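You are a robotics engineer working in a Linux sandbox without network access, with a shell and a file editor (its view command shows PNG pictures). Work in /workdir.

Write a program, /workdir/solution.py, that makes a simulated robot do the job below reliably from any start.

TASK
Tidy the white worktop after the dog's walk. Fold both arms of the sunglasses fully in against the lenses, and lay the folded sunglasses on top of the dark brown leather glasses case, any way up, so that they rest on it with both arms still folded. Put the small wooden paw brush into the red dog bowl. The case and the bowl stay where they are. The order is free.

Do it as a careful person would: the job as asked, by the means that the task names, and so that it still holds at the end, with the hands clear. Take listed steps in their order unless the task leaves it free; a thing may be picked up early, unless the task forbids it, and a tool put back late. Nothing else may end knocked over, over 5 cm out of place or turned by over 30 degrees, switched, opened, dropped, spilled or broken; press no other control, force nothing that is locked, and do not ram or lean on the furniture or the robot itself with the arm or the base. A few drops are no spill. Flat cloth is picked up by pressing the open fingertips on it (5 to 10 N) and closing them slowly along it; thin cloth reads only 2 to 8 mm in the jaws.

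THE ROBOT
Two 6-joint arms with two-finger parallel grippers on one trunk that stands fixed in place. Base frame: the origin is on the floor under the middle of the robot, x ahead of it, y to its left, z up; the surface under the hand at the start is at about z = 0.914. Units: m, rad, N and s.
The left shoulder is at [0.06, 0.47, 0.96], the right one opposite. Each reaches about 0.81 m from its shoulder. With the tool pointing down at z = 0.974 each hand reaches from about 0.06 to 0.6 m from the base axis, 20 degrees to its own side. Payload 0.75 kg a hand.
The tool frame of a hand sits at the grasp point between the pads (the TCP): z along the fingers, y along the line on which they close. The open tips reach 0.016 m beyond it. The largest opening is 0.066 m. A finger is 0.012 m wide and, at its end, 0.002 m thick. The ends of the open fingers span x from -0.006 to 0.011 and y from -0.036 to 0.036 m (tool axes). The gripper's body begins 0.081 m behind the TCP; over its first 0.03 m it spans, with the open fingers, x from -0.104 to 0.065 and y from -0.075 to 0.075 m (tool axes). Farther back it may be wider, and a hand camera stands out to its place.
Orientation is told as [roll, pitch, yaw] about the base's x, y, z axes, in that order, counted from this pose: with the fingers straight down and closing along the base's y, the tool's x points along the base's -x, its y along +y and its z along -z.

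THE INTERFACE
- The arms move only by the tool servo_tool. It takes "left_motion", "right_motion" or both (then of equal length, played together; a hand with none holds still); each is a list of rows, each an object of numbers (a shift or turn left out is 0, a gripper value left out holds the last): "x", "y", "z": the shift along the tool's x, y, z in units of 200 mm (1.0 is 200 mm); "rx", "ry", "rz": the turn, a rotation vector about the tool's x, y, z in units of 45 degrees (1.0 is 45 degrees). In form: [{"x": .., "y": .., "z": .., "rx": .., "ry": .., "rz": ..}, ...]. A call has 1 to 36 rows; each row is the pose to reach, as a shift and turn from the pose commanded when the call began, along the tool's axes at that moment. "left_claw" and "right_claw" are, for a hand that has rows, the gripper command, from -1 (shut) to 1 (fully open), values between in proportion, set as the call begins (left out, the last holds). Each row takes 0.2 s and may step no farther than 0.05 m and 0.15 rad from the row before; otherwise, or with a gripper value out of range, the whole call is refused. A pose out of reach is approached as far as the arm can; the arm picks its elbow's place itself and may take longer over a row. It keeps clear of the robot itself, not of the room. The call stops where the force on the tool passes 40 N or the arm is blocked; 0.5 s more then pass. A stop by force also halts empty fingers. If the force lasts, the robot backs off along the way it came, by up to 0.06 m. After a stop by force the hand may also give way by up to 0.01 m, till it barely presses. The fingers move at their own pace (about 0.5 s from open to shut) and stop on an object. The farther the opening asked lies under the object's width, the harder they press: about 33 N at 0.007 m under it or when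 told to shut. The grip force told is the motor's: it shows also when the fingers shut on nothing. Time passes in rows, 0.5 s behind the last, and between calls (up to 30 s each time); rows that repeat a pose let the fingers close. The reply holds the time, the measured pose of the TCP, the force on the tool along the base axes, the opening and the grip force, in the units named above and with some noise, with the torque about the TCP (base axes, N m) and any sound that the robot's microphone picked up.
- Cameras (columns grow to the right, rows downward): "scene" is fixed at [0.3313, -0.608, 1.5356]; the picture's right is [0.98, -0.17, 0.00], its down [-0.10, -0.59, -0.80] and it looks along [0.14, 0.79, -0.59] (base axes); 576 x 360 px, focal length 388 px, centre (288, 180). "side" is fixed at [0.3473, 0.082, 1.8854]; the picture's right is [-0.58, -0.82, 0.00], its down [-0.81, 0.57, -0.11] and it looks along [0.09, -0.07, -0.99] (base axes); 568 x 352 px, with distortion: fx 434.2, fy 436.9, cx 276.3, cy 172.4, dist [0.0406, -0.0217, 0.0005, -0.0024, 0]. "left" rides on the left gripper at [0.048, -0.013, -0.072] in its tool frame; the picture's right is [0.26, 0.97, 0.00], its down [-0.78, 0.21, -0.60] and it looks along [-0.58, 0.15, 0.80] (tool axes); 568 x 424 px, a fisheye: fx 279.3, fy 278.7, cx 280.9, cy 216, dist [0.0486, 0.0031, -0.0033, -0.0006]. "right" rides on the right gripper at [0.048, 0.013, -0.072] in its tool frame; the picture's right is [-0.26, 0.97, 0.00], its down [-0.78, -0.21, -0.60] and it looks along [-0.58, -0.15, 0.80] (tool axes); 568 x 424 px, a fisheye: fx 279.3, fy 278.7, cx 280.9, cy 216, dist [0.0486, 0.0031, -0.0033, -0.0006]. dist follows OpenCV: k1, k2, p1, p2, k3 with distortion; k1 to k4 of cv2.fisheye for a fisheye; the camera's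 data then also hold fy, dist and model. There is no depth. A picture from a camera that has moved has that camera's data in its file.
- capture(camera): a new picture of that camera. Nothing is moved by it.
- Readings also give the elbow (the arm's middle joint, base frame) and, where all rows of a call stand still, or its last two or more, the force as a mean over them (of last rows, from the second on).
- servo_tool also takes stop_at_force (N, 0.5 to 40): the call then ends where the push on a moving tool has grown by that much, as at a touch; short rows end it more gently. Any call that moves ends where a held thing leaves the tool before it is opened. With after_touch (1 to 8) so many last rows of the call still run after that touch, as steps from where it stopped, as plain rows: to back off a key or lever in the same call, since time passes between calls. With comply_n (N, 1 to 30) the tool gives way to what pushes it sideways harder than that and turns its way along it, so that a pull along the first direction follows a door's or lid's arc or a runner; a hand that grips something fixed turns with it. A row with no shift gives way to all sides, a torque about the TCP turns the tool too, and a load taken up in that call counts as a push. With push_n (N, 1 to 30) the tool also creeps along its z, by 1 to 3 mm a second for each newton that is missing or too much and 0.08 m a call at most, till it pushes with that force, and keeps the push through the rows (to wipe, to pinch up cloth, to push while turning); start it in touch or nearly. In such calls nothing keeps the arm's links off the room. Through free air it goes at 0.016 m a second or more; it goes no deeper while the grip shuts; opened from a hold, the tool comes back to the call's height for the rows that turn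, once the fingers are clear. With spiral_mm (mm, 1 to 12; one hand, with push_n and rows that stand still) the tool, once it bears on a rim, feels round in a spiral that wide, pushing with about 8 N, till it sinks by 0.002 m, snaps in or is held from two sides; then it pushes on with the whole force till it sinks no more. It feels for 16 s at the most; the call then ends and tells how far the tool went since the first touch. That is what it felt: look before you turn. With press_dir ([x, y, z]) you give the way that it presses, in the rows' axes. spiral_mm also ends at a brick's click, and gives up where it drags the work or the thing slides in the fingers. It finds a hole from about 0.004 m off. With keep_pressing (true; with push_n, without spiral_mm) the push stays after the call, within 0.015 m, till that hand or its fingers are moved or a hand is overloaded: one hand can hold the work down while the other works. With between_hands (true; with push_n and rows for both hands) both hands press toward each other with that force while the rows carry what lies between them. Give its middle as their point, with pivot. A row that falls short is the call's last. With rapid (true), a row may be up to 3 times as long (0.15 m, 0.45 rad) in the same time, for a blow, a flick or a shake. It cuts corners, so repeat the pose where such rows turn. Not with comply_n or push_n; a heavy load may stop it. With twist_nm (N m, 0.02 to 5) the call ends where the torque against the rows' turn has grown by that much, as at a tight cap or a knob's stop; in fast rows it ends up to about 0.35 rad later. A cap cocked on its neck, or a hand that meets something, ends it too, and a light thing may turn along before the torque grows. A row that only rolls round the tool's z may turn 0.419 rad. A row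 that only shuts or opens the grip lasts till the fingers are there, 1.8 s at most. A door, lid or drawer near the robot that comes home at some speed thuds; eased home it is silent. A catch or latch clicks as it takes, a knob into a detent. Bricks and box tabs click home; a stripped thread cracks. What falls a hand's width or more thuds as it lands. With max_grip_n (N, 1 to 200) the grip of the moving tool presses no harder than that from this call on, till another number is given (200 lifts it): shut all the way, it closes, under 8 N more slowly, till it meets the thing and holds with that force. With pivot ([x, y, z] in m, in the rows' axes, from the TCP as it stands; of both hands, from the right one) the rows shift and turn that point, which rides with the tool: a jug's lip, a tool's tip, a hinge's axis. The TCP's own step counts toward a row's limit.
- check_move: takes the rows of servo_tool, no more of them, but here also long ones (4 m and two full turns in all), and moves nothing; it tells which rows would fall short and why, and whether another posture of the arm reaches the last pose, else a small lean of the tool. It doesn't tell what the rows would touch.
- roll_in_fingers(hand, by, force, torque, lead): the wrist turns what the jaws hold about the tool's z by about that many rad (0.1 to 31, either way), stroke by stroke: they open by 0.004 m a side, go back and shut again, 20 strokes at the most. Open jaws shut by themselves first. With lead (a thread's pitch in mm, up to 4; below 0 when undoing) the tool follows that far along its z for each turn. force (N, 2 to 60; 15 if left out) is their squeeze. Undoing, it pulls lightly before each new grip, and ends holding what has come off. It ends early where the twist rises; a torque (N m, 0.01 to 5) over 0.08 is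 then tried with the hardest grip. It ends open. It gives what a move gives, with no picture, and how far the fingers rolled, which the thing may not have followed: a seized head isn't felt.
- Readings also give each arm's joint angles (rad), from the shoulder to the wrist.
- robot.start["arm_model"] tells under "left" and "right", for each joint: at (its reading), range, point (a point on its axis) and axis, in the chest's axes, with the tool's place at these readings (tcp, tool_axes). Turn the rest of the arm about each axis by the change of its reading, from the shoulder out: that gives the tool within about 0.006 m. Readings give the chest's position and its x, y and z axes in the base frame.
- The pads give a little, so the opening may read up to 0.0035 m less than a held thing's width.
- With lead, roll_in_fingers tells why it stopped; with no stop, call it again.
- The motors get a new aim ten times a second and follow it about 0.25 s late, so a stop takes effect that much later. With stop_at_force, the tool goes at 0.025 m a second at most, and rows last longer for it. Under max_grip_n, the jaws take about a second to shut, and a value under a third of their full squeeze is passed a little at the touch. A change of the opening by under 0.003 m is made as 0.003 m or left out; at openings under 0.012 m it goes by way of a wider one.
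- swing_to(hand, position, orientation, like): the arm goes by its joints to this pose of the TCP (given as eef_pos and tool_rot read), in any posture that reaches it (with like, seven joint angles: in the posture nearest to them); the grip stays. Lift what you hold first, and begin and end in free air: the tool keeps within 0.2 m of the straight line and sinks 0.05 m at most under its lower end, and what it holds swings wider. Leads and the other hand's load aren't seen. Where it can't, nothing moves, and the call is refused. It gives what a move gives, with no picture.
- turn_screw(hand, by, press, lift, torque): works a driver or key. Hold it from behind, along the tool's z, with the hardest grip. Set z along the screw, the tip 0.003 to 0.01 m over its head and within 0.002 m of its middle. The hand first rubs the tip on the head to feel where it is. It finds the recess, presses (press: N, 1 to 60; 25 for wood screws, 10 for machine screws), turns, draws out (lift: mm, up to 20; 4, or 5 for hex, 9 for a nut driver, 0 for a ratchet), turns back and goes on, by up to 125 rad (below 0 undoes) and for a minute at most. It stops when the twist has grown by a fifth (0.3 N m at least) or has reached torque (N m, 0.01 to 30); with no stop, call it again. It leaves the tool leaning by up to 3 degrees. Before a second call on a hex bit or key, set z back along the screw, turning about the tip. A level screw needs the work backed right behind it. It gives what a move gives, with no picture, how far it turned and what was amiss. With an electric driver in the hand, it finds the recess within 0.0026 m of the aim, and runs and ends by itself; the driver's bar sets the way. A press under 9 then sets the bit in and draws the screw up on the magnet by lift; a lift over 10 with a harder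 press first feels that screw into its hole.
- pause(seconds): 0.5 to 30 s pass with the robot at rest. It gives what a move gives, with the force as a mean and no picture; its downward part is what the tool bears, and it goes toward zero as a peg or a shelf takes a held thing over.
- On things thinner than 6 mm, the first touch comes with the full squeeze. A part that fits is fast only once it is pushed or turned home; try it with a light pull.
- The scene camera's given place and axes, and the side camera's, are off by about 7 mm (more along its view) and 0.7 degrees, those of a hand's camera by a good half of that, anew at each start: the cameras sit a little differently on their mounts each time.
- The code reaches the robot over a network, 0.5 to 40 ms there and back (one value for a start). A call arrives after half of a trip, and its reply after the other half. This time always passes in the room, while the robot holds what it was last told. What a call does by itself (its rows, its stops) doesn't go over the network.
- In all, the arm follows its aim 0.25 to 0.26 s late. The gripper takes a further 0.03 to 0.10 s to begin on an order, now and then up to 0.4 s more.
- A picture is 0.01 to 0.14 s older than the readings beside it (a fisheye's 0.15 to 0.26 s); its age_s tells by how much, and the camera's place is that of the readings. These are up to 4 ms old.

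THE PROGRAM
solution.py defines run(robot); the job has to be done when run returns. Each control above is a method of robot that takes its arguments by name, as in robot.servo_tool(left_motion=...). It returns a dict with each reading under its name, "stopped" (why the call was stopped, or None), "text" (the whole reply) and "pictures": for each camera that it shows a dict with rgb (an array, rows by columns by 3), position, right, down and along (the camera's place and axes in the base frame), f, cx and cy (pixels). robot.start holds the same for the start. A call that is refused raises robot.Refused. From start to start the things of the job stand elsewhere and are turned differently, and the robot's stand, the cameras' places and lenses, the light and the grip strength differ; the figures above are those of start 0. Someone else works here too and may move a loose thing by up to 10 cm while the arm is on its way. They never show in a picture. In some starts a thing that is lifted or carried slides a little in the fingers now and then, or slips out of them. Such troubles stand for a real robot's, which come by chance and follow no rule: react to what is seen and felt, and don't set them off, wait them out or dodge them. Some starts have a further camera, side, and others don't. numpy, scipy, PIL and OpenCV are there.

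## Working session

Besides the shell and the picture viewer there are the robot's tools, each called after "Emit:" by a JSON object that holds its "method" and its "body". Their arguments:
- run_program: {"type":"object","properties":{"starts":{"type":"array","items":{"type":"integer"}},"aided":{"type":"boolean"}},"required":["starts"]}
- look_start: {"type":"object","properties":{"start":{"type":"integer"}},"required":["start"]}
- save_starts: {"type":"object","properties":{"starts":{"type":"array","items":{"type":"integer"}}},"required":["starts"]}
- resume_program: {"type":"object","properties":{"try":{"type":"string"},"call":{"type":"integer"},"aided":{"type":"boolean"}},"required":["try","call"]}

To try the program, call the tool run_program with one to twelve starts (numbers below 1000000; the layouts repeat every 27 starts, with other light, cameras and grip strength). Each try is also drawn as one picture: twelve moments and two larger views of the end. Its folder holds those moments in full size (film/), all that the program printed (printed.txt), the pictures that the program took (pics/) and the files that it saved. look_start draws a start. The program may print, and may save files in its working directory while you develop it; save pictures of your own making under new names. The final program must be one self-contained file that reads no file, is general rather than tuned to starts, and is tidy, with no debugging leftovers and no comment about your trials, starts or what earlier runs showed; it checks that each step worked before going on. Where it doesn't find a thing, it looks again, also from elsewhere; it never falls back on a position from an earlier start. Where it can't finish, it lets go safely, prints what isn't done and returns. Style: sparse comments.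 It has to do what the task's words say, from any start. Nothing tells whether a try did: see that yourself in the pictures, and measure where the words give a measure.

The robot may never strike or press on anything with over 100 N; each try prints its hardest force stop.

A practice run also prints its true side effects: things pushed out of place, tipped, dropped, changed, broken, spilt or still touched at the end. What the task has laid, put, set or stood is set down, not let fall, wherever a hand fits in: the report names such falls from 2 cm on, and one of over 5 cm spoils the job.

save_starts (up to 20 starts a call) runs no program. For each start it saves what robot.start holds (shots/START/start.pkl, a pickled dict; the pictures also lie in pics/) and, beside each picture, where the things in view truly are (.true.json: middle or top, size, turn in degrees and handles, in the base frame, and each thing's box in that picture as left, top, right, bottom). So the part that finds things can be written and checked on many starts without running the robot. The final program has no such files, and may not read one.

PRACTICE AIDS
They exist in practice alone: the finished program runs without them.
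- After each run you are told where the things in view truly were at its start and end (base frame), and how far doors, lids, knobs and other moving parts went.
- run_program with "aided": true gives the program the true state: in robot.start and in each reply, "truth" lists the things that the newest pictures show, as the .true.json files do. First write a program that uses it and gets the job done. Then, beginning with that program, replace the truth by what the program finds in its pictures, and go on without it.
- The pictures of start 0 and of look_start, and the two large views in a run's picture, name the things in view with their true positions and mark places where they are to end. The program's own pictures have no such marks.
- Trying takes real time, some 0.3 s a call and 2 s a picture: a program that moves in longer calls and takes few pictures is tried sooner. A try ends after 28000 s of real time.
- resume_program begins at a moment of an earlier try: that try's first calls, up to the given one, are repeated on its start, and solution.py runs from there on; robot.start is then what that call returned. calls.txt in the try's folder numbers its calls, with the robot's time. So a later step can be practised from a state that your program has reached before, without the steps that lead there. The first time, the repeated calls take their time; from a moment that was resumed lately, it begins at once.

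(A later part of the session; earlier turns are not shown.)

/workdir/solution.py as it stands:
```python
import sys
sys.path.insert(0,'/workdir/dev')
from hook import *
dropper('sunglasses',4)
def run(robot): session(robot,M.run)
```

```bash
cd /workdir && cat src/4_arm.py src/5_world.py
```

```text
UPPER_ARM, CRANK, FOREARM, HAND = np.hypot(0.3, 0.06), np.arctan2(0.06, 0.3), 0.3, 0.2
FLANGE = about(1, np.pi / 2)
JOINT_LOW = np.array([-2.0, -1.6, CRANK, -2.2, 0.3, -2.9])
JOINT_HIGH = np.array([2.0, 1.17, 2.95, 2.2, 2.1, 2.9])
LEVERS = np.array([0.6, 0.6, 0.45, 0.2, 0.2, 0.05])


def forward(q):
    """The tool's position and axes and the elbow's position, counted from the shoulder."""
    q = np.moveaxis(np.asarray(q), -1, 0)
    waist = about(2, q[0])
    elbow = UPPER_ARM * (waist @ about(1, q[1] + CRANK))[..., 2]
    forearm = waist @ about(1, q[1] + q[2] - np.pi / 2)
    R = forearm @ about(0, q[3]) @ about(1, q[4]) @ about(0, q[5]) @ FLANGE
    return elbow + FOREARM * forearm[..., 0] + HAND * R[..., 2], R, elbow


def inverse(p, R, least_bend=0.0):
    x, y, z = np.moveaxis(p - HAND * R[..., 2], -1, 0)
    cosine = (x * x + y * y + z * z - UPPER_ARM ** 2 - FOREARM ** 2) / (2 * UPPER_ARM * FOREARM)
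    bend = np.arccos(np.clip(cosine, -1, np.cos(least_bend)))
    waist = np.arctan2(y, x)
    lift = np.arctan2(np.hypot(x, y), z) - np.arctan2(FOREARM * np.sin(bend), UPPER_ARM + FOREARM * np.cos(bend))
    m = about(1, np.pi / 2 - lift - bend) @ about(2, -waist) @ R @ FLANGE.T
    return np.stack([waist, lift - CRANK, bend + CRANK, np.arctan2(m[..., 1, 0], -m[..., 2, 0]),
                     np.arccos(np.clip(m[..., 0, 0], -1, 1)), np.arctan2(m[..., 0, 1], m[..., 0, 2])], -1)


def subdivide(path, step, angle):
    """The joint path from its second point on, in steps no longer than the given ones."""
    steps = []
    for a, b in zip(path, path[1:]):
        p, R, _ = forward(np.linspace(a, b, 9))
        shift = np.linalg.norm(np.diff(p, axis=0), axis=1).max()
        swing = np.linalg.norm(turn_of(R[1:] @ R[:-1].transpose(0, 2, 1)), axis=1).max()
        steps += list(np.linspace(a, b, 2 + int(8 * max(shift / step, swing / angle)))[1:])
    return np.array(steps)


def sag_and_play(q):
    """How far each joint hangs off its command, and how far friction holds it back."""
    forearm = about(1, q[1] + q[2] - np.pi / 2)
    hand = forearm @ about(0, q[3]) @ about(1, q[4])
    moment = np.cross(UP, hand[:, 0])
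    sag = np.array([0, 0.0225 * np.sin(q[1] + CRANK) + 0.0137 * forearm[0, 0] + 0.0027 * hand[0, 0],
                    0.0056 * forearm[0, 0] + 0.0037 * hand[0, 0],
                    0.006 * moment @ forearm[:, 0], 0.006 * moment @ hand[:, 1], 0])
    return sag, np.array([0.003, 0.0104 + 0.4 * abs(sag[1]), 0.0075, 0.003, 0.004, 0.003])


class Arm:
    """An arm with its hand camera. Poses and joint angles are the true ones, as far as they are known."""

    spread = np.array([0.012, 0.008, 0.008, 0.04, 0.03, 0.03, 0.006, 0.006, 0.003])
    drift = np.array([0, 0, 0, 0.002, 0.002, 0.002, 0.0005, 0.0005, 0.0005])

    def __init__(self, robot, name):
        self.robot, self.name = robot, name
        self.seat = np.add(robot.start["chest position"], robot.start["arm_model"][name]["point"][1])
        self.shoulder, self.offsets = self.seat.copy(), np.zeros(6)
        self.home = inverse(np.array([0.19, 0.0, 0.07]), about(1, -0.4) @ DOWN_TOOL)
        self.command = self.aim = self.load = self.held = None
        self.side, self.trims = np.zeros(6), np.zeros((2, 6))
        self.take(robot.start)
        picture = Picture(robot.start["pictures"][name])
        p, R, _ = forward(self.read)
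        self.mount = self.given_mount = Pose((picture.p - self.seat - p) @ R, R.T @ picture.R)
        self.finger_views = []

    def take(self, reply):
        self.reply, self.width = reply, reply[self.name + "_grip_width"]
        R = Rotation.from_euler("xyz", reply[self.name + "_tool_rot"]).as_matrix() @ DOWN_TOOL
        self.read = inverse(reply[self.name + "_eef_pos"] - self.seat, R)

    @property
    def q(self):
        return self.read + self.offsets

    @property
    def tool(self):
        p, R, _ = forward(self.q)
        return Pose(p + self.shoulder, R)

    @property
    def aimed(self):
        p, R, _ = forward(self.aim + self.offsets)
        return Pose(p + self.shoulder, R)

    @property
    def parked(self):
        return (abs(self.q - self.home) * LEVERS).max() < 0.04

    def joints_for(self, p, R):
        return inverse(p - self.shoulder, R, 0.28)

    def strain(self, p, R):
        """How awkward the poses are for this arm; infinite where it cannot take them."""
        q = self.joints_for(p, R)
        stretch = np.linalg.norm(p - HAND * R[..., 2] - self.shoulder, axis=-1)
        room = np.minimum(q - JOINT_LOW, JOINT_HIGH - q).min(-1)
        cost = (ramp(stretch, 0.575, 0.598) ** 2 + ramp(room, 0.25, 0) ** 2
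                + 0.1 * q[..., 3] ** 2 + 0.05 * q[..., 5] ** 2)
        return np.where((stretch < 0.598) & (room > 0), cost, np.inf)

    def balls(self, q, width):
        p, R, elbow = forward(q)
        hand = np.vstack([finger_balls(width), BODY_BALLS])
        wrist = p - HAND * R[..., 2]
        forearm = wrist[..., None, :] + (elbow - wrist)[..., None, :] * np.linspace(0.2, 1, 5)[:, None]
        centres = np.concatenate([p[..., None, :] + hand[:, :3] @ R.swapaxes(-1, -2), forearm], -2)
        return centres + self.shoulder, np.r_[hand[:, 3], np.full(5, 0.045)]

    def anchor(self):
        """Rows count from the commanded pose, which is unknown at first and after a stop: set it anew."""
        command = self.read - sag_and_play(self.read)[0]
        p, R, _ = forward(command)
        try:
            self.take(self.robot.swing_to(
                hand=self.name, position=(p + self.seat).tolist(), like=self.reply[self.name + "_joint angles"],
                orientation=Rotation.from_matrix(R @ DOWN_TOOL).as_euler("xyz").tolist()))
        except self.robot.Refused:
            command = self.read
        self.command, self.aim, self.side = command, self.read, np.zeros(6)

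    def command_for(self, aim):
        sag, play = sag_and_play(aim)
        return aim - sag + self.side * play + (self.trims * [1 - self.side, 1 + self.side]).sum(0) / 2

    def send(self, commands, **options):
        commands = subdivide([self.command, *commands], 0.045, 0.135)
        for part in np.array_split(commands, -(-len(commands) // 36)):
            (p0, R0, _), (p, R, _) = forward(self.command), forward(part)
            rows = np.c_[(p - p0) @ R0 / 0.2, turn_of(R0.T @ R) / (np.pi / 4)].tolist()
            options[self.name + "_motion"] = [dict(zip(("x", "y", "z", "rx", "ry", "rz"), row)) for row in rows]
            self.take(self.robot.servo_tool(**options))
            trouble = self.reply["stopped"] or next((key for key in self.reply if "out of reach" in key), None)
            self.command = None if trouble else part[-1]
            if trouble:
                raise Setback(f"the {self.name} arm stopped: {trouble}")

    def follow(self, path, pace=0.03):
        """Goes through the joint positions at so many metres a row, leading the joints by their sag and play."""
        if self.command is None:
            self.anchor()
        commands = []
        for aim in subdivide([self.aim, *(np.array(path) - self.offsets)], pace, 0.04 + 2 * pace):
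            self.side, self.aim = np.clip(self.side + (aim - self.aim) / 0.001, -1, 1), aim
            commands.append(self.command_for(aim))
        self.send(commands + commands[-1:] * 2)

    @property
    def lag(self):
        return forward(self.aim)[0] - forward(self.read)[0]

    def settle(self, rounds=4):
        for _ in range(rounds):
            if np.linalg.norm(self.lag) < 0.0013:
                break
            error = inverse(forward(self.aim)[0], forward(self.read)[1]) - self.read
            error *= abs(error) * LEVERS > 0.0005
            self.trims = np.clip(self.trims + 0.6 * error * [self.side < -0.9, self.side > 0.9], -0.015, 0.015)
            self.side = np.where(error == 0, self.side, np.sign(error))
            self.send([self.command_for(self.aim)] * 2)

    def line(self, goal, pace=0.008):
        if self.command is None:
            self.anchor()
        start = self.aimed
        step = start.step_to(goal)
        steps = np.linspace(0, step, 2 + int(1.1 * np.linalg.norm(step[:3]) / pace))[1:]
        self.follow(self.joints_for(start.p + steps[:, :3], turn(steps[:, 3:]) @ start.R), pace)

    def grip(self, width):
        if self.command is None:
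            self.anchor()
        claw = float(np.clip(2 * width / OPENING - 1, -1, 1))
        self.send([self.command] * 4, **{self.name + "_claw": claw})

    def nudge(self, step):
        self.offsets, self.shoulder = self.offsets + step[:6], self.shoulder + step[6:]

    def motions(self, point):
        """The shift and turn of a point that rides with the camera, for each calibrated figure."""
        p, R, _ = forward(self.q + 1e-5 * np.eye(6))
        tool = self.tool
        turns = turn_of(R @ tool.R.T)
        shifts = p + self.shoulder - tool.p + np.cross(turns, point - tool.p)
        return np.c_[np.c_[shifts, turns].T / 1e-5, np.eye(6, 3)]

    def place(self, picture):
        camera = self.tool @ self.mount
        picture.p, picture.R = camera.p, camera.R

    def calibrate_mount(self, picture):
        """Finds how the camera sits on the hand from the outline of the open fingers in its first pictures."""
        if self.width < 0.06 or len(self.finger_views) > 4:
            return
        self.finger_views.append(picture)
        shares = np.linspace(0.15, 0.93, 14), np.linspace(0.25, 0.75, 5), np.linspace(0.06, 0.9, 14)
        points, ways = along_segments(FINGER_EDGE + [0, self.width / 2, 0], shares)
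        points, ways = np.vstack([points, points * [1, -1, 1]]), np.vstack([-ways, ways * [1, -1, 1]])
        prior, error = np.diag(np.array([0.003, 0.003, 0.005, 0.004, 0.004, 0.004]) ** -2), np.zeros(6)
        self.mount = self.given_mount
        for reach in (28, 24, 20, 12, 8, 4, 3, 3):
            normal, pull = prior.copy(), -prior @ error
            for view in self.finger_views:
                view.p, view.R = self.mount.p, self.mount.R
                pixels, normals = view.normals(points, ways)
                offset, strength = view.seek("dark", pixels, normals, reach)
                slopes = -view.slopes(points, normals, rigid_motions(points - view.p))
                weighted = slopes * (4 * (strength > 0.15) / (1 + (4 * offset / reach) ** 2))[:, None]
                normal, pull = normal + weighted.T @ slopes, pull + weighted.T @ offset
            error = error + np.linalg.solve(normal, pull)
            self.mount = self.given_mount.moved(error)

    def hide_in(self, picture, own):
        for part, side in itertools.product((FINGER_BLADE, FINGER_ROOT), (1, -1)):
            picture.hide(self.tool.outer((part + [0, self.width / 2, 0]) * [1, side, 1]))
        if not own:
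            centres, radii = self.balls(self.q, self.width)
            for centre, radius in zip(centres[radii > 0.02], radii[radii > 0.02]):
                picture.hide(centre + 0.9 * radius * BALL)


class FixedCamera:
    spread = np.array([0.008, 0.008, 0.01, 0.01, 0.01, 0.01])

    def __init__(self, name, data):
        picture = Picture(data)
        self.name, self.pose = name, Pose(picture.p, picture.R)

    def nudge(self, step):
        self.pose = self.pose.moved(step)

    def motions(self, point):
        return np.vstack([rigid_motions(point - self.pose.p).T, np.eye(3, 6, 3)])

    def place(self, picture):
        picture.p, picture.R = self.pose.p, self.pose.R


FLAT = np.array([0.05, 0.05, 0.0007, 0.01, 0.01, 0.5])
ASKEW = np.array([0.05, 0.05, 0.025, 0.5, 0.5, 0.5])
HANDLED = np.array([0.003, 0.003, 0.002, 0.04, 0.04, 0.05])
GATE = 30.0


class World:
    """A Kalman filter over the things' poses and the errors of the arms and cameras, and a map of the clutter."""

    def __init__(self, robot):
        self.robot = robot
        self.arms = [Arm(robot, name) for name in ("right", "left")]
        self.cameras = [FixedCamera(name, data) for name, data in robot.start["pictures"].items()
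                        if name not in ("right", "left")]
        self.things = self.bowl, self.glasses, self.case, self.brush = Bowl(), Glasses(), Case(), Brush()
        parts = [*self.arms, *self.cameras, *self.things]
        spreads = [getattr(part, "spread", FLAT) for part in parts]
        ends = np.cumsum([len(spread) for spread in spreads])
        self.span = {part: slice(end - len(spread), end) for part, spread, end in zip(parts, spreads, ends)}
        self.covariance = np.diag(np.concatenate(spreads) ** 2)
        self.clutter = Clutter()

    def without_memory_of(self, thing, spread):
        covariance, span = self.covariance.copy(), self.span[thing]
        covariance[span] = covariance[:, span] = 0
        covariance[span, span] = np.diag(np.square(spread))
        return covariance

    def suppose(self, thing, pose, spread):
        thing.pose, self.covariance = pose, self.without_memory_of(thing, spread)

    def loosen(self, part, spread):
        self.covariance[self.span[part], self.span[part]] += np.diag(np.square(spread))

    def slopes(self, eye, thing, point):
        slopes = np.zeros((6, len(self.covariance)))
        slopes[:, self.span[thing]], slopes[:, self.span[eye]] = np.eye(6), -eye.motions(point)
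        return slopes

    def absorb(self, eye, thing, fit, expected, covariance):
        """Takes the fit in, unless it is at odds with what was expected."""
        slopes, surprise = self.slopes(eye, thing, fit.p), expected.step_to(fit)
        weight = np.linalg.inv(slopes @ covariance @ slopes.T + fit.noise)
        self.chi = surprise @ weight @ surprise
        if self.chi > GATE:
            return False
        gain = covariance @ slopes.T @ weight
        thing.pose, thing.sighting = Pose(expected.p, expected.R, fit.folds), fit
        thing.missed = thing.lost = False
        self.covariance = covariance - gain @ slopes @ covariance
        self.covariance = (self.covariance + self.covariance.T) / 2
        for part, span in self.span.items():
            part.nudge(gain[span] @ surprise)
        return True

    def observe(self, eye, picture, thing, wanted):
        """Follows the thing where it was, or else looks for it all over the picture."""
        known = thing.pose
        if known is not None:
            if unit(picture.p - known.p)[2] < 0.4:
                return False
            slopes = self.slopes(eye, thing, known.p)
            doubt = np.sqrt(np.diag(slopes @ self.covariance @ slopes.T))
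            slack, tilt = 0.004 + 2.5 * doubt[:3].max(), max(0.05, doubt[3:5].max())
            fit = thing.fit(picture, known, slack, tilt)
            if fit.seen < 0.4 and not (wanted or thing.missed):
                return False
            if fit.good and (wanted or fit.seen > 0.4):
                twin = thing.fit(picture, fit @ Pose(np.zeros(3), about(2, np.pi), fit.folds[::-1]), 0.005, tilt)
                if twin.score < fit.score + 0.15 and self.absorb(eye, thing, fit, known, self.covariance):
                    return True
            thing.missed = True
        found = [fit for fit in thing.search(picture)
                 if fit.seen > 0.6 and (known is None or np.linalg.norm(fit.p - known.p) < thing.leeway)]
        for spread, fit in itertools.product((FLAT, ASKEW), found):
            if fit.score > found[0].score - 0.25 and self.absorb(
                    eye, thing, fit, thing.at_rest(fit), self.without_memory_of(thing, spread)):
                return True
        return False

    def observe_load(self, arm, picture):
        thing = arm.load
        fit = thing.fit(picture, thing.pose, 0.01, 0.15)
        if fit.good:
            surprise = thing.pose.step_to(fit)
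            for spread in (HANDLED, ASKEW):
                pull = np.linalg.solve(np.diag(spread ** 2) + fit.noise, surprise)
                if surprise @ pull < GATE / 3:
                    break
            thing.pose, thing.sighting = Pose(thing.pose.p, thing.pose.R, fit.folds).moved(spread ** 2 * pull), fit
            arm.held = arm.tool.inverted() @ thing.pose
        return fit.good

    def take_picture(self, eye):
        picture = Picture(self.robot.capture(camera=eye.name)["pictures"][eye.name])
        if eye in self.arms:
            self.loosen(eye, eye.drift)
            eye.calibrate_mount(copy.deepcopy(picture))
        eye.place(picture)
        for arm in self.arms:
            arm.hide_in(picture, arm is eye)
        return picture

    def look(self, eye, wanted=None):
        """Takes a picture and returns the things that it bears out."""
        self.picture, seen, loads = self.take_picture(eye), [], [arm.load for arm in self.arms]
        for arm in self.arms:
            if arm.load:
                arm.load.pose = arm.tool @ arm.held
                if arm is eye and self.observe_load(arm, self.picture):
                    seen.append(arm.load)
                self.picture.hide(arm.load.pose.outer(arm.load.cloud))
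        for thing in self.things:
            if thing not in loads and self.observe(eye, self.picture, thing, thing is wanted):
                seen.append(thing)
                eye.place(self.picture)
        return seen

    def distance(self, points, ignoring=()):
        return np.min([self.clutter.distance(points)] + [
            thing.distance(points) for thing in self.things if thing.pose is not None and thing not in ignoring], 0)

    def clearance(self, arm, q, width, ignoring=()):
        centres, radii = arm.balls(q, width)
        over_table = centres[..., 2] - TABLE + np.where(radii < 0.01, 0.01, 0)
        return (np.minimum(self.distance(centres, ignoring), over_table) - radii).min(-1)

    def load_clearance(self, arm, q):
        p, R, _ = forward(q)
        points = arm.held.outer(arm.load.hull) @ R.swapaxes(1, 2) + (p + arm.shoulder)[:, None]
        return np.minimum(self.distance(points, [arm.load]), points[..., 2] - TABLE + 0.01).min(1)

    def awkwardness(self, arm, poses, width, ignoring=(), room=0.012):
        cost = arm.strain(poses.p, poses.R)
        possible = np.isfinite(cost)
        clearance = self.clearance(arm, arm.joints_for(poses.p[possible], poses.R[possible]), width, ignoring)
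        cost[possible] += crowding(clearance, room)
        return cost


class Clutter:
    """Where the worktop is bare and where other things stand: coloured ones count as low, large tan ones as tall."""

    def __init__(self, pictures=(), things=()):
        self.bare = np.zeros(GRID.shape[:2], bool)
        for picture in pictures:
            (light, shown), (colour, _) = (picture.from_above(cue, 0.0) for cue in ("light", "colour"))
            self.bare |= shown & (light > 0.5) & (colour < 0.12)
            for thing in things:
                picture.hide(thing.pose.outer(thing.cloud))
        self.low, self.tall = self.gaps(pictures, "colour", 0.015, 2), self.gaps(pictures, "tan", 0.045, 9)

    @staticmethod
    def gaps(pictures, cue, height, blur):
        """How far each cell lies from the nearest patch of that cue."""
        marked = np.zeros(GRID.shape[:2])
        for picture in pictures:
            value, shown = picture.from_above(cue, height)
            marked[shown & (value > 0.21)] = 1
        free = cv2.GaussianBlur(marked, (0, 0), blur) < 0.38
        return np.minimum(cv2.distanceTransform(np.uint8(free), cv2.DIST_L2, 5) * CELL, 1)

    @staticmethod
    def cells(points):
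        cells = np.clip(np.round((points[..., :2] - GRID[0, 0]) / CELL), 0, np.subtract(GRID.shape[:2], 1))
        return tuple(np.moveaxis(cells.astype(int), -1, 0))

    def distance(self, points):
        cells, height = self.cells(points), points[..., 2] - TABLE
        return np.minimum(np.maximum(self.low[cells] + 0.007, height - 0.027),
                          np.maximum(self.tall[cells] - 0.03, height - 0.25))
```

```bash
cd /workdir && cat src/6_hands.py src/7_job.py
```

```text
def backed_off(pose, gap):
    return pose.shifted(-gap * pose.R[..., 2])


def apart(one, other):
    return np.linalg.norm(one.step_to(other) * [1, 1, 1, 0.07, 0.07, 0.07])


def cheapest(options):
    cost, *choice = min(options, key=lambda option: option[0], default=[np.inf])
    if not np.isfinite(cost):
        raise Setback("no hand can get there")
    return choice


class Hands:
    """Moving about, looking, picking up and setting down."""

    def __init__(self, robot):
        self.world = World(robot)
        self.arms = self.world.arms
        self.origin = None

    def travel(self, arm, goal):
        """Takes the arm to the joint position by the lowest way that is clear."""
        for other in self.arms:
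            if other is not arm and goal is not arm.home:
                self.park(other)
        ends = np.array([arm.q, goal])
        p, R, _ = forward(ends)
        routes = []
        for lift, back in itertools.product((0, 0.02, 0.04, 0.06, 0.08, 0.11, 0.15, 0.2), (0, 1)):
            way = unit(UP - 3 * back * R[..., 2])
            rise = np.maximum(p[:, 2].min() + lift - p[:, 2], 0)
            raised = inverse(p + way * (rise / way[:, 2])[:, None], R, 0.28).clip(JOINT_LOW, JOINT_HIGH + 0.05)
            path = np.vstack([ends, subdivide([ends[0], *raised, ends[1]], 0.012, 0.06)])
            clearance = self.world.clearance(arm, path, arm.width, [arm.load])
            if arm.load:
                clearance = np.c_[clearance, self.world.load_clearance(arm, path)]
            lack = max((np.minimum(clearance[:2].min(0) - 0.003, 0.022) - clearance).max(), 0)
            routes.append((20 * lack + lift if lack < 0.02 else np.inf, raised))
            if lack == 0:
                break
        arm.follow([*cheapest(routes)[0].repeat(2, 0), goal], 0.015 if arm.load else 0.03)

    def go_to(self, arm, pose):
        self.travel(arm, arm.joints_for(pose.p, pose.R))

    def park(self, arm):
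        if not arm.parked:
            self.travel(arm, arm.home)

    def views(self, arms, point, distance, thing=None):
        """Has a hand camera look at the point from one place after another, and yields the things seen."""
        heading, lean, farther = combinations(np.arange(-1.8, 1.9, 0.2), np.arange(0.0, 0.85, 0.1), (0, 0.03, 0.06, 0.1))
        R = about(2, heading) @ about(1, -lean) @ DOWN_TOOL
        poses = Pose(point - (distance + farther)[:, None] * R[..., 2], R)
        eyes = (poses @ arms[0].mount).p
        cost = 2 * (lean - 0.3) ** 2 + 8 * farther + (thing.view_costs(eyes) if thing else 0)
        for _ in range(3):
            costs = [cost + self.world.awkwardness(arm, poses, OPENING, [arm.load], 0.04) for arm in arms]
            arm, best = cheapest((each.min() + 0.5 * arm.parked, arm, each.argmin()) for arm, each in zip(arms, costs))
            cost += 10 * ramp(np.linalg.norm(eyes - eyes[best], axis=1), 0.12, 0)
            self.go_to(arm, poses[best])
            if arm.width < 0.064 and not arm.load:
                arm.grip(OPENING)
            yield self.world.look(arm)

    def inspect(self, thing, arms):
        """Gets a close view of the thing, and of the sunglasses' arms as well."""
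        for _ in range(3):
            before, unread = thing.pose, np.ones(len(thing.pose.folds), bool)
            for seen in self.views(arms, before.p, thing.viewing_distance, thing):
                if thing not in seen:
                    for camera in self.world.cameras:
                        self.world.look(camera)
                if np.linalg.norm(thing.pose.p - before.p) > 0.04:
                    break
                if thing in seen:
                    unread &= thing.sighting.arms_seen[:len(unread)] < 0.6
                    if not unread.any():
                        return
            else:
                break
        if thing.missed:
            thing.lost = True
            raise Setback(f"no clear view of the {thing.name}")

    def confirm(self, arm, thing):
        before = thing.pose
        if thing not in self.world.look(arm, thing):
            raise Setback(f"lost sight of the {thing.name}")
        if apart(before, thing.pose) > 0.01:
            raise Setback(f"the {thing.name} moved")

    def survey(self):
        """Looks with the fixed cameras, and with the hands from above the worktop while a thing is lost."""
        world, pictures = self.world, []
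        for arm in self.arms:
            self.park(arm)
        for camera in world.cameras:
            world.look(camera)
            pictures.append(world.picture)
        for x, y in ((0.45, -0.08), (0.45, -0.3), (0.45, 0.1), (0.35, 0.25), (0.55, 0.2)):
            if any(thing.lost for thing in world.things):
                with contextlib.suppress(Setback):
                    next(self.views([self.arms[y > 0]], np.array([x, y, TABLE]), 0.24))
        world.clutter = Clutter(pictures, [thing for thing in world.things if thing.pose is not None])

    @staticmethod
    def check_hold(arm):
        if not arm.load.held_widths[0] < arm.width < arm.load.held_widths[1]:
            raise Setback(f"no proper hold of the {arm.load.name}")

    def pick(self, arm, thing, grasp):
        if arm.width < 0.064:
            arm.grip(OPENING)
        self.go_to(arm, backed_off(thing.pose @ grasp, 0.06))
        self.confirm(arm, thing)
        arm.line(backed_off(thing.pose @ grasp, thing.approach), 0.006)
        self.confirm(arm, thing)
        arm.line(backed_off(thing.pose @ grasp, thing.approach - 0.012), 0.005)
        arm.settle()
        arm.line(thing.pose @ grasp, 0.004)
        self.confirm(arm, thing)
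        arm.grip(0.0)
        self.origin, arm.load, arm.held = thing.pose, thing, arm.tool.inverted() @ thing.pose
        self.check_hold(arm)
        arm.line(arm.tool.shifted(0.018 * UP), 0.005)
        self.world.look(arm)
        self.check_hold(arm)

    def placing_costs(self, arm, thing, places, grasps):
        """For each of the grasps, what speaks against each of the places."""
        ignoring = [thing, self.world.case] if thing is self.world.glasses else [thing]
        return self.world.awkwardness(arm, places[0] @ grasps[:, None], thing.release, ignoring) + places[1]

    def put(self, arm, places, base=None):
        """Sets the load down in the best of the places, looking at it and at its base on the way."""
        world, thing = self.world, arm.load

        def target(inertia):
            poses, costs = places()
            costs = costs + inertia * np.linalg.norm(turn_of(poses.R @ (arm.tool @ arm.held).R.T), axis=1)
            costs = self.placing_costs(arm, thing, (poses, costs), arm.held.inverted()[None])[0]
            return poses[cheapest(zip(costs, itertools.count()))[0]] @ arm.held.inverted()

        for _ in range(4):
            goal = target(0.1)
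            self.go_to(arm, goal.shifted((base.hover if base else 0.02) * UP))
            self.check_hold(arm)
            if base not in world.look(arm, base) + [None]:
                self.inspect(base, [arm])
            elif apart(goal, target(3)) < 0.012:
                break
        else:
            self.go_to(arm, target(0.1).shifted((base.hover if base else 0.02) * UP))
        arm.line(target(3).shifted(0.01 * UP), 0.006)
        arm.settle(2)
        world.look(arm)
        self.check_hold(arm)
        arm.line(target(9).shifted(0.001 * UP), 0.004)
        self.let_go(arm)

    def let_go(self, arm):
        thing, arm.load = arm.load, None
        self.world.suppose(thing, arm.tool @ arm.held, 3 * HANDLED)
        arm.grip(thing.release)
        arm.line(backed_off(arm.aimed, 0.035), 0.005)

    def free_spots(self, thing, around):
        """Poses nearby in which the thing would lie free on the bare worktop, and what speaks against each."""
        world, lying = self.world, thing.at_rest(around)
        x, y, yaw = combinations(*[np.linspace(-0.12, 0.12, 13)] * 2, np.linspace(-1.2, 1.2, 7))
        spots = Pose(lying.p + np.c_[x, y, 0 * x], about(2, yaw) @ lying.R)
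        points = spots.p[:, None] + thing.hull @ spots.R.swapaxes(1, 2)
        bare = world.clutter.bare[world.clutter.cells(points)] | (np.linalg.norm(points - lying.p, axis=-1) < 0.09)
        cost = crowding(world.distance(points, [thing]).min(1) - 0.006, 0.015) + 3 * np.hypot(x, y)
        free = np.isfinite(cost) & (bare.mean(1) > 0.8) | (np.abs([x, y, yaw]).max(0) < 1e-6)
        return spots[free], np.minimum(cost[free], 5)

    def recover(self):
        """Sets down what is held and draws the hands back from the things."""
        world = self.world
        for arm in self.arms:
            thing = arm.load
            if thing:
                arm.grip(0.0)
                pose = arm.tool @ arm.held
                if arm.width < 0.001:
                    arm.load, thing.missed = None, True
                    world.suppose(thing, thing.at_rest(pose), ASKEW)
                elif apart(pose, self.origin) < 0.005:
                    self.let_go(arm)
                else:
                    spots = self.free_spots(thing, self.origin)
                    self.put(arm, lambda: spots)
            if world.clearance(arm, arm.q, arm.width) < 0.008:
                arm.line(backed_off(arm.tool, 0.035), 0.005)


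class Job(Hands):
    def fold(self):
        """Pushes the next arm of the sunglasses round its hinge with the shut fingers."""
        world, glasses = self.world, self.world.glasses
        self.inspect(glasses, self.arms)
        while glasses.open_arms:
            k, before = glasses.open_arms[0], glasses.pose.folds.sum()
            arm, sweep = self.plan_fold(k)
            if not arm.finger_views:
                self.inspect(glasses, [arm])
            arm.grip(0.0)
            self.go_to(arm, glasses.pose @ sweep[0])
            self.confirm(arm, glasses)
            poses = glasses.pose @ sweep
            arm.follow(arm.joints_for(poses.p, poses.R), 0.007)
            arm.settle(1)
            glasses.pose.folds[k] = glasses.stop(k)
            world.loosen(glasses, 1.5 * HANDLED)
            arm.line(backed_off(poses[-1], 0.015).shifted(0.03 * UP))
            self.inspect(glasses, [arm])
            if glasses.open_arms and glasses.pose.folds.sum() < before + 0.1:
                raise Setback("an arm of the sunglasses did not fold")

    def plan_fold(self, k):
        world, glasses, options = self.world, self.world.glasses, []
        for heading, lean, roll in itertools.product(np.arange(-0.8, 0.9, 0.2), (0.5, 0.65, 0.8), (-0.25, 0, 0.25)):
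            sweep = glasses.sweep(k, about(0, roll) @ about(2, heading) @ about(1, -lean) @ DOWN_TOOL)
            poses = glasses.pose @ sweep
            for arm in self.arms:
                cost = world.awkwardness(arm, poses, 0.0, [glasses]).max()
                centres, radii = arm.balls(arm.joints_for(poses.p, poses.R), 0.0)
                cost += crowding((glasses.arm_distance(glasses.pose, centres, 1 - k) - radii)[:, radii > 0.008].min(), 0.012)
                cost += heading ** 2 + 3 * (lean - 0.75) ** 2 + 3 * roll ** 2 + 0.3 * arm.parked
                options.append((cost, arm, sweep))
        return cheapest(options)

    def goals(self, thing):
        """Poses in which the thing may end, and what speaks against each."""
        world = self.world
        rest, height = thing.nearest_rest(thing.pose)
        lying = Pose(height * UP - rest @ thing.middle * [1, 1, 0], rest)
        if thing is world.brush:
            yaw, tilt = combinations(ROUND, np.linspace(-0.3, 0.3, 5))
            p = world.bowl.pose.p + np.outer(world.bowl.floor + 0.045 * abs(tilt), UP)
            return Pose(p, about(2, yaw) @ about(1, tilt)) @ lying, (tilt / 0.3) ** 2
        flip, askew = combinations((-1, 1), np.linspace(-0.24, 0.24, 5))
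        R = about(1, 0.04) @ about(2, flip * np.pi / 2 + askew)
        return world.case.pose @ Pose(np.tile(world.case.top, (len(R), 1)), R) @ lying, (askew / 0.2) ** 2

    def plan(self, thing):
        """The arm and grasp that take the thing to its goal, or else to a spot from which that is easy."""
        world, goals = self.world, self.goals(thing)
        tools, oddness = thing.grasps(thing.pose)
        grasps = thing.pose.inverted() @ tools
        taking = {arm: oddness + world.awkwardness(arm, tools, OPENING, [thing]) for arm in self.arms}

        def options(places, tried):
            for arm, cost in taking.items():
                best = np.argsort(cost)[:tried]
                total = cost[best, None] + self.placing_costs(arm, thing, places, grasps[best])
                i, k = np.unravel_index(total.argmin(), total.shape)
                yield total[i, k], arm, grasps[best[i]], None if places is goals else places[0][k]

        ways = list(options(goals, 150))
        if min(way[0] for way in ways) > 3:
            spots, costs = self.free_spots(thing, thing.pose)
            plain = np.argsort(oddness - lean_cost(np.arccos(-tools.R[:, 2, 2].clip(-1, 1))))[:48]
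            onward = np.min([self.placing_costs(arm, thing, (spots, costs), grasps[plain]).T + oddness[plain]
                             + self.placing_costs(arm, thing, goals, grasps[plain]).min(1) for arm in self.arms], (0, 2))
            good = np.argsort(onward)[:150]
            ways += options((spots[good], onward[good]), 60)
        self.ways = ways
        return cheapest(ways)

    def transfer(self, thing, base):
        if thing.missed:
            self.inspect(thing, self.arms)
        arm, grasp, spot = self.plan(thing)
        if spot is None:
            self.inspect(base, [arm])
        self.inspect(thing, [arm])
        if base.bears(thing) or thing is self.world.glasses and thing.open_arms:
            return
        arm, grasp, spot = self.plan(thing)
        self.pick(arm, thing, grasp)
        if spot is None:
            self.put(arm, lambda: self.goals(thing), base)
        else:
            self.put(arm, lambda: (spot[None], np.zeros(1)))
        self.inspect(thing, [arm])

    def undone(self):
        """What is not done yet, each with the step that does it."""
        bowl, glasses, case, brush = self.world.things
        steps = {}
        if glasses.lost or glasses.open_arms:
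            steps["folding the sunglasses"] = self.fold, (), [glasses]
        for thing, base, words in ((brush, bowl, "putting the brush into the bowl"),
                                   (glasses, case, "laying the sunglasses on the case")):
            if thing.lost or base.lost or not base.bears(thing):
                steps[words] = self.transfer, (thing, base), [thing, base]
        return steps

    def attempt(self, step, *arguments):
        try:
            step(*arguments)
            return True
        except (Setback, self.world.robot.Refused) as setback:
            print("Setback:", setback)
        for _ in range(3):
            with contextlib.suppress(Setback, self.world.robot.Refused):
                self.recover()
                break
        return False

    def run(self):
        tries = collections.Counter()
        self.attempt(self.survey)
        while steps := [(words, step) for words, step in self.undone().items() if tries[words] < TRIES]:
            words, (step, arguments, things) = steps[0]
            tries[words] += 1
            if not any(thing.lost for thing in things):
                self.attempt(step, *arguments)
            if any(thing.lost for thing in things) or not self.undone():
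                self.attempt(self.survey)
        for arm in self.arms:
            self.attempt(self.park, arm)
        for words in self.undone():
            print("Not done:", words)


def run(robot):
    Job(robot).run()
```

```bash
cd /workdir && cat dev/hook.py dev/ed.py dev/vm.py dev/build.sh dev/t_plan.py dev/t_hard.py dev/tr.py; ls dev
```

```text
import sys, os, time, pickle, traceback
import numpy as np, cv2
import main as M
from draw import draw
NAMES={'sunglasses':'pair of sunglasses','glasses case':'leather glasses case','paw brush':'paw brush','dog bowl':'dog food bowl'}
class Spy:
    def __init__(s,r):
        s.r=r;s.start=dict(r.start);s.Refused=r.Refused;s.log=[('start',{},s.start)];s.T={};s.n=0;s.t=0;s.note(r.start)
        if 'arm_model' not in s.start: s.start['arm_model']=pickle.load(open('/workdir/shots/0/start.pkl','rb'))['arm_model']
        if len(s.start.get('pictures') or {})<3:
            s.start['pictures']={c:r.capture(camera=c)['pictures'][c] for c in('scene','left','right')}
    def note(s,r):
        for t in r.get('truth',[]) or []: s.T[t['name']]=t
        s.t=r.get('time_s',s.t)
    def __getattr__(s,n):
        def f(**k):
            r=getattr(s.r,n)(**k);s.log.append((n,k,r));s.note(r);s.n+=1
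            extra={a:b for a,b in r.items() if a not in s.start and a not in('truth','taken','stops so far') and 'stopped' not in a and 'mean force' not in a and 'joints allow' not in a}
            if r.get('stopped') or extra: print('   !!',s.n,r.get('stopped'),extra)
            return r
        return f
    def state(s):
        T=s.T;g=T.get('pair of sunglasses',{})
        return ' '.join(f"{n[0]}{T[n]['now']}" for n in('left sunglasses arm','right sunglasses arm') if n in T)+f" G {g.get('centre')} {g.get('yaw')} {g.get('tilt')}"
SPY=[None]
def wrap(cls,name,after=None,before=None):
    f=getattr(cls,name)
    def g(self,*a,**k):
        if before: before(self,*a,**k)
        r=f(self,*a,**k)
        if after: after(self,r,*a,**k)
        return r
    setattr(cls,name,g)
def desc(t):
    p=t.pose
    return f"{t.name[:5]} {(p.p*1e3).round().astype(int)} y{np.degrees(p.yaw):.0f} t{np.degrees(np.arccos(np.clip(p.R[2,2],-1,1))):.0f}"+(f" f{np.degrees(p.folds).round()} {t.sighting.arms_seen.round(2)}" if len(p.folds) else '')
def looked(w,seen,eye,*a,**k):
    n=SPY[0].n
    print(f'  {n} look',eye.name,'|',' | '.join(desc(t) if t in (w.glasses,w.brush) else t.name[-4:] for t in seen),'| missed',[t.name for t in w.things if t.missed])
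    im=draw(w.picture,[(t,t.pose,(0,255,0) if t in seen else (255,0,255)) for t in w.things],False)
    cv2.imwrite(f'v{n:03d}_{eye.name}.jpg',im[...,::-1])
def lag(a):
    return ((M.forward(a.read)[0]-M.forward(a.aim)[0])*1e3).round(1)
def install(verbose=True):
    if getattr(M,'hooked',0): return
    M.hooked=1
    wrap(M.World,'look',looked)
    if verbose:
        wrap(M.Arm,'follow',lambda a,r,*x,**k:print(f'  {SPY[0].n} follow',a.name,(a.tool.p*1e3).round(),'lag',lag(a),'t',SPY[0].t))
        wrap(M.Arm,'settle',lambda a,r,*x,**k:print(f'  {SPY[0].n} settle',lag(a),a.reply[a.name+'_contact_force']))
    wrap(M.Arm,'grip',lambda a,r,*x,**k:print(f'  {SPY[0].n} grip',x,a.width,a.reply[a.name+'_grip_force']))
    for n in('fold','transfer','pick','put','recover','survey'): wrap(M.Job,n,before=lambda j,*a,n=n:print(SPY[0].n,n.upper(),*[getattr(x,'name','') for x in a]))
    wrap(M.Job,'plan',lambda j,r,t:print('  plan',np.round([w[0] for w in j.ways],1),r[0].name,'grasp',(r[1].p*1e3).round(),r[1].R[:,1:].T.round(2).tolist(),None if r[2] is None else r[2].p.round(3)))
def session(robot,body,verbose=True):
    import io,contextlib
    install(verbose);spy=SPY[0]=Spy(robot);t=time.time();out=io.StringIO()
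    with contextlib.redirect_stdout(out):
        try: body(spy)
        except Exception: print('\n'.join('ERR '+l for l in traceback.format_exc().splitlines()[-7:]))
    open('full.txt','w').write(out.getvalue())
    print('\n'.join(l[:200] for l in out.getvalue().splitlines() if l.startswith(('Setback','Not done','ERR','   !!'))))
    pickle.dump(spy.log,open('log.pkl','wb'));print('calls',spy.n,'sim',spy.t,'real',round(time.time()-t))
def dropper(name,times,lo=.3,hi=.9):
    """practice only: lets the load fall on its way"""
    f=M.Arm.send;left=[times];M.TRIES=times+3;rng=[None]
    def send(a,commands,**o):
        if rng[0] is None: rng[0]=np.random.default_rng(int(abs(a.read.sum())*1e5))
        if a.load and a.load.name==name and left[0] and len(commands)>10:
            left[0]-=1;n=int(len(commands)*rng[0].uniform(lo,hi))
            f(a,commands[:n]);f(a,commands[n:n+2],**{a.name+'_claw':1.});f(a,commands[n+1:n+2]*2)
            T=SPY[0].T[NAMES[name]];raise M.Setback(f"DROP {n}/{len(commands)} {T['centre']} {T['yaw']} {T['tilt']} {SPY[0].T['left sunglasses arm']['axis']} {SPY[0].state()[:12]}")
        f(a,commands,**o)
    M.Arm.send=send
def sub(p,*pairs):
    s=open(p).read()
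    for a,b in pairs:
        assert s.count(a)==1,(p,a,s.count(a))
        s=s.replace(a,b)
    open(p,'w').write(s)
def between(p,a,b,new):
    s=open(p).read();i=s.index(a);j=s.index(b,i) if b else len(s)
    open(p,'w').write(s[:i]+new+s[j:])
import sys,glob,os
sys.path.insert(0,'/workdir/dev')
from mont import mont
F=[]
for arg in sys.argv[1:]:
    d,_,sel=arg.partition(':');fs=sorted(glob.glob(f'/workdir/runs/{d}/v*.jpg'))
    num=lambda f:int(os.path.basename(f)[1:4])
    if sel:
        keep=set()
        for x in sel.split(','):
            a,_,b=x.partition('-');keep|=set(range(int(a),int(b or a)+1))
        fs=[f for f in fs if num(f) in keep]
    F+=fs
mont(F,'/workdir/dev/a.png',min(3,len(F)) if len(F)<10 else 4,[f[14:] for f in F],1 if len(F)<10 else .75)
cd /workdir; cat src/*.py > dev/main.py
import sys,time,pickle;sys.path.insert(0,'dev')
from main import *
from data import *
class R:
    def capture(s,camera): return s.start
N=['dog food bowl','pair of sunglasses','leather glasses case','paw brush']
def setup(s):
    r=R();r.start,T=start(s);j=Job(r);w=j.world
    for t,n in zip(w.things,N): t.pose=Pose(np.r_[T[n]['centre'][:2],TABLE],about(2,np.radians(T[n]['yaw']+90*(t is w.glasses))),np.radians([87,82]) if t is w.glasses else ())
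    w.clutter=Clutter([w.take_picture(c) for c in w.cameras],w.things)
    return j,w
if __name__=='__main__':
  from mont import mont
  ims=[]
  for s in range(27):
    j,w=setup(s);o=[];t0=time.time()
    im=np.dstack([w.clutter.bare*120]*3).astype(np.uint8);im[w.clutter.low==0]=[0,0,255];im[w.clutter.tall<=0.03]=[255,200,0]
    G=np.dstack([GRID,np.full(GRID.shape[:2],TABLE+.005)])
    for t in w.things: im[t.distance(G)<0]=[0,255,0]
    for t in(w.glasses,w.brush):
        try: a,g,sp=j.plan(t)
        except Setback: o.append('none');continue
        o.append(f'{np.round([x[0] for x in j.ways],1)} {a.name[0]} lean {np.arccos(-g.R[2,2]):.2f}')
        if sp is not None: t.pose=sp;im[t.distance(G)<0]=[255,0,0]
    print(s,' | '.join(o),round(time.time()-t0,1))
    ims.append(im[::-1,::-1].copy())
  mont(ims,'dev/a.png',6,list(range(27)))
import sys;sys.path.insert(0,'dev')
from t_plan import *
D=np.load('dev/phantom.npy');b=D[:,4]-CRANK
print([round(float(np.percentile((abs(D[:,8])*(b*b+.42**2)/b)[D[:,0]==j],97)),1) for j in np.unique(D[:,0])])
for s in (0,27,2,29,4,31,21):
    j,w=setup(s);t=w.brush;tools,odd=t.grasps(t.pose)
    print(s,t.pose.p.round(3),round(np.degrees(t.pose.yaw)),'bowl',w.bowl.pose.p[:2],'case',w.case.pose.p[:2],'gl',w.glasses.pose.p[:2])
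    for a in j.arms:
        st=a.strain(tools.p,tools.R);cl=w.clearance(a,a.joints_for(tools.p,tools.R),OPENING,[t]);d=t.pose.p-a.shoulder
        tot=odd+st+crowding(cl,.012);i=np.argmin(tot) if np.isfinite(tot.min()) else np.argmin(odd+st)
        g=t.pose.inverted()@tools[i]
        print('  ',a.name,f'r {np.hypot(*d[:2]):.3f} dir {np.degrees(np.arctan2(d[1],d[0])):.0f} n {np.isfinite(st).sum()} {np.isfinite(tot).sum()} odd {odd[i]:.1f} strain {st[i]:.1f} clear {cl[i]:.3f}',(g.p*1e3).round(),g.R[:,1].round(2),g.R[:,2].round(2))
import sys,pickle,numpy as np
L=pickle.load(open(f'/workdir/runs/{sys.argv[1]}/log.pkl','rb'))
last={}
for i,(n,k,r) in enumerate(L):
    for t in r.get('truth',[]) or []:
        if t['name'] in('pair of sunglasses','leather glasses case','paw brush','dog food bowl','left sunglasses arm','right sunglasses arm'):
            v=(t['now'],) if 'arm' in t['name'] else (t['centre'],t.get('yaw'),t.get('tilt'))
            if last.get(t['name'])!=v: print(i,n,t['name'],v)
            last[t['name']]=v
__pycache__
a.png
b.png
ba1.py
ba2.py
build.sh
cam.py
data.py
draw.py
ed.py
err.py
err2.py
fing0.py
fing1.py
forces.py
hook.py
lag.py
lib0.py
main.py
mont.py
phantom.npy
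phantom.py
plot.py
poses.pkl
raw.py
scene0.png
scene1.png
scene2.png
summ.py
t_ann.py
t_clut.py
t_cue.py
t_flat.py
t_gold.py
t_hard.py
t_mount.py
t_plan.py
t_rep.py
t_search.py
t_show.py
t_world.py
tr.py
vis.py
vm.py
```

```bash
cd /workdir && sh dev/build.sh && cp dev/main.py solution.py && rm -rf old/src2 && cp -r src old/src2 && python -c "import ast;ast.parse(open('solution.py').read())" && wc solution.py
```

```text
 1364  7771 65757 solution.py
```

Emit:
{"method": "run_program", "body": {"starts": [57,66]}}

```text
start 57: the program ran to its end; ended at 278 s after 155 calls; force stops 0; side effects: none; picture: runs/015_start57/film.png
truly, at the start (base frame, m): left sunglasses arm middle [0.454, 0.068, 0.997], turned to 0.0 degrees (shut 0.0, open 87.0); right sunglasses arm middle [0.447, -0.073, 0.997], turned to 0.0 degrees (shut 0.0, open 87.0); pair of sunglasses middle [0.448, -0.002, 0.917], turned -93.0 degrees; leather glasses case middle [0.367, 0.234, 0.93], turned 99.0 degrees; paw brush middle [0.525, 0.123, 0.931], turned -92.0 degrees; dog food bowl middle [0.552, 0.303, 0.941], turned -93.0 degrees; jar clasp middle [0.692, 0.182, 1.08], turned to 0.0 degrees (shut 0.0, open 75.0); snap hook middle [0.644, 0.164, 0.931], turned -125.0 degrees; treat jar lid middle [0.722, 0.209, 1.131], turned to -0.0 degrees (shut 0.0, open 150.0); dog biscuit middle [0.704, 0.214, 1.021], turned -42.0 degrees; dog biscuit middle [0.699, 0.226, 0.998], turned 80.0 degrees; dog biscuit middle [0.706, 0.253, 0.991], turned -132.0 degrees; dog biscuit middle [0.696, 0.246, 0.959], turned -111.0 degrees; dog biscuit middle [0.712, 0.227, 0.979], turned 159.0 degrees; dotted dog lead middle [0.661, 0.046, 0.93], its own corners [[0.627,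 0.126, 0.915], [0.662, 0.0, 0.915], [0.662, 0.0, 0.945], [0.627, 0.126, 0.945]], 19% lying open; dog biscuit middle [0.706, 0.209, 0.958], turned 63.0 degrees
truly, at the end (base frame, m): left sunglasses arm middle [0.37, 0.229, 0.958], turned to 87.0 degrees (shut 0.0, open 87.0); right sunglasses arm middle [0.371, 0.229, 0.965], turned to 81.8 degrees (shut 0.0, open 87.0); pair of sunglasses middle [0.369, 0.229, 0.95], turned -81.0 degrees; leather glasses case middle [0.367, 0.234, 0.93], turned 99.0 degrees; paw brush middle [0.552, 0.302, 0.941], turned -60.0 degrees; dog food bowl middle [0.552, 0.303, 0.941], turned -93.0 degrees; right drawer middle [0.517, -0.407, 0.741], slid to 0.0 (shut 0.0, open 0.42)
truly, parts that move: left sunglasses arm turns from 0 (shut) to 87 (open) degrees: 0 at the start, 0 to 87 on the way, 87 at the end; right sunglasses arm turns from 0 (shut) to 87 (open) degrees: 0 at the start, 0 to 81.8 on the way, 81.8 at the end; jar clasp turns from 0 (shut) to 75 (open) degrees: 0 at the start, 0 to 0 on the way, 0 at the end; treat jar lid turns from 0 (shut) to 150 (open) degrees: -0 at the start, -0 to -0 on the way, -0 at the end; right drawer slides from 0 (shut) to 420 (open) mm: 0 at the start, 0 to 0 on the way, 0 at the end; left drawer slides from 0 (shut) to 420 (open) mm: 0 at the start, 0 to 0 on the way, 0 at the end

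start 66: the program ran to its end; ended at 223 s after 117 calls; force stops 0; side effects: none; picture: runs/015_start66/film.png
truly, at the start (base frame, m): left sunglasses arm middle [0.492, -0.007, 0.997], turned to 0.0 degrees (shut 0.0, open 87.0); right sunglasses arm middle [0.491, -0.148, 0.997], turned to 0.0 degrees (shut 0.0, open 87.0); pair of sunglasses middle [0.489, -0.078, 0.917], turned -90.0 degrees; leather glasses case middle [0.37, 0.107, 0.93], turned -119.0 degrees; paw brush middle [0.578, -0.042, 0.931], turned -77.0 degrees; dog food bowl middle [0.582, 0.232, 0.941], turned -90.0 degrees
truly, at the end (base frame, m): left sunglasses arm middle [0.524, -0.011, 0.925], turned to 87.0 degrees (shut 0.0, open 87.0); right sunglasses arm middle [0.523, -0.012, 0.932], turned to 81.8 degrees (shut 0.0, open 87.0); pair of sunglasses middle [0.523, -0.011, 0.917], turned -107.0 degrees; leather glasses case middle [0.37, 0.107, 0.93], turned -119.0 degrees; paw brush middle [0.578, -0.042, 0.931], turned -77.0 degrees; dog food bowl middle [0.582, 0.232, 0.941], turned -90.0 degrees; right drawer middle [0.573, -0.479, 0.741], slid to 0.0 (shut 0.0, open 0.42)
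truly, parts that move: left sunglasses arm turns from 0 (shut) to 87 (open) degrees: 0 at the start, 0 to 87 on the way, 87 at the end; right sunglasses arm turns from 0 (shut) to 87 (open) degrees: 0 at the start, 0 to 81.8 on the way, 81.8 at the end; right drawer slides from 0 (shut) to 420 (open) mm: 0 at the start, 0 to 0 on the way, 0 at the end; left drawer slides from 0 (shut) to 420 (open) mm: 0 at the start, 0 to 0 on the way, 0 at the end; jar clasp turns from 0 (shut) to 75 (open) degrees: 0 at the start, 0 to 0 on the way, 0 at the end; crate bolt slides from 0 (shut) to 43 (open) mm: 0 at the start, 0 to 0 on the way, 0 at the end
Setback: lost sight of the paw brush
Setback: lost sight of the paw brush
Setback: lost sight of the paw brush
Setback: lost sight of the sunglasses
Setback: lost sight of the sunglasses
Setback: lost sight of the sunglasses
Not done: putting the brush into the bowl
Not done: laying the sunglasses on the case
```

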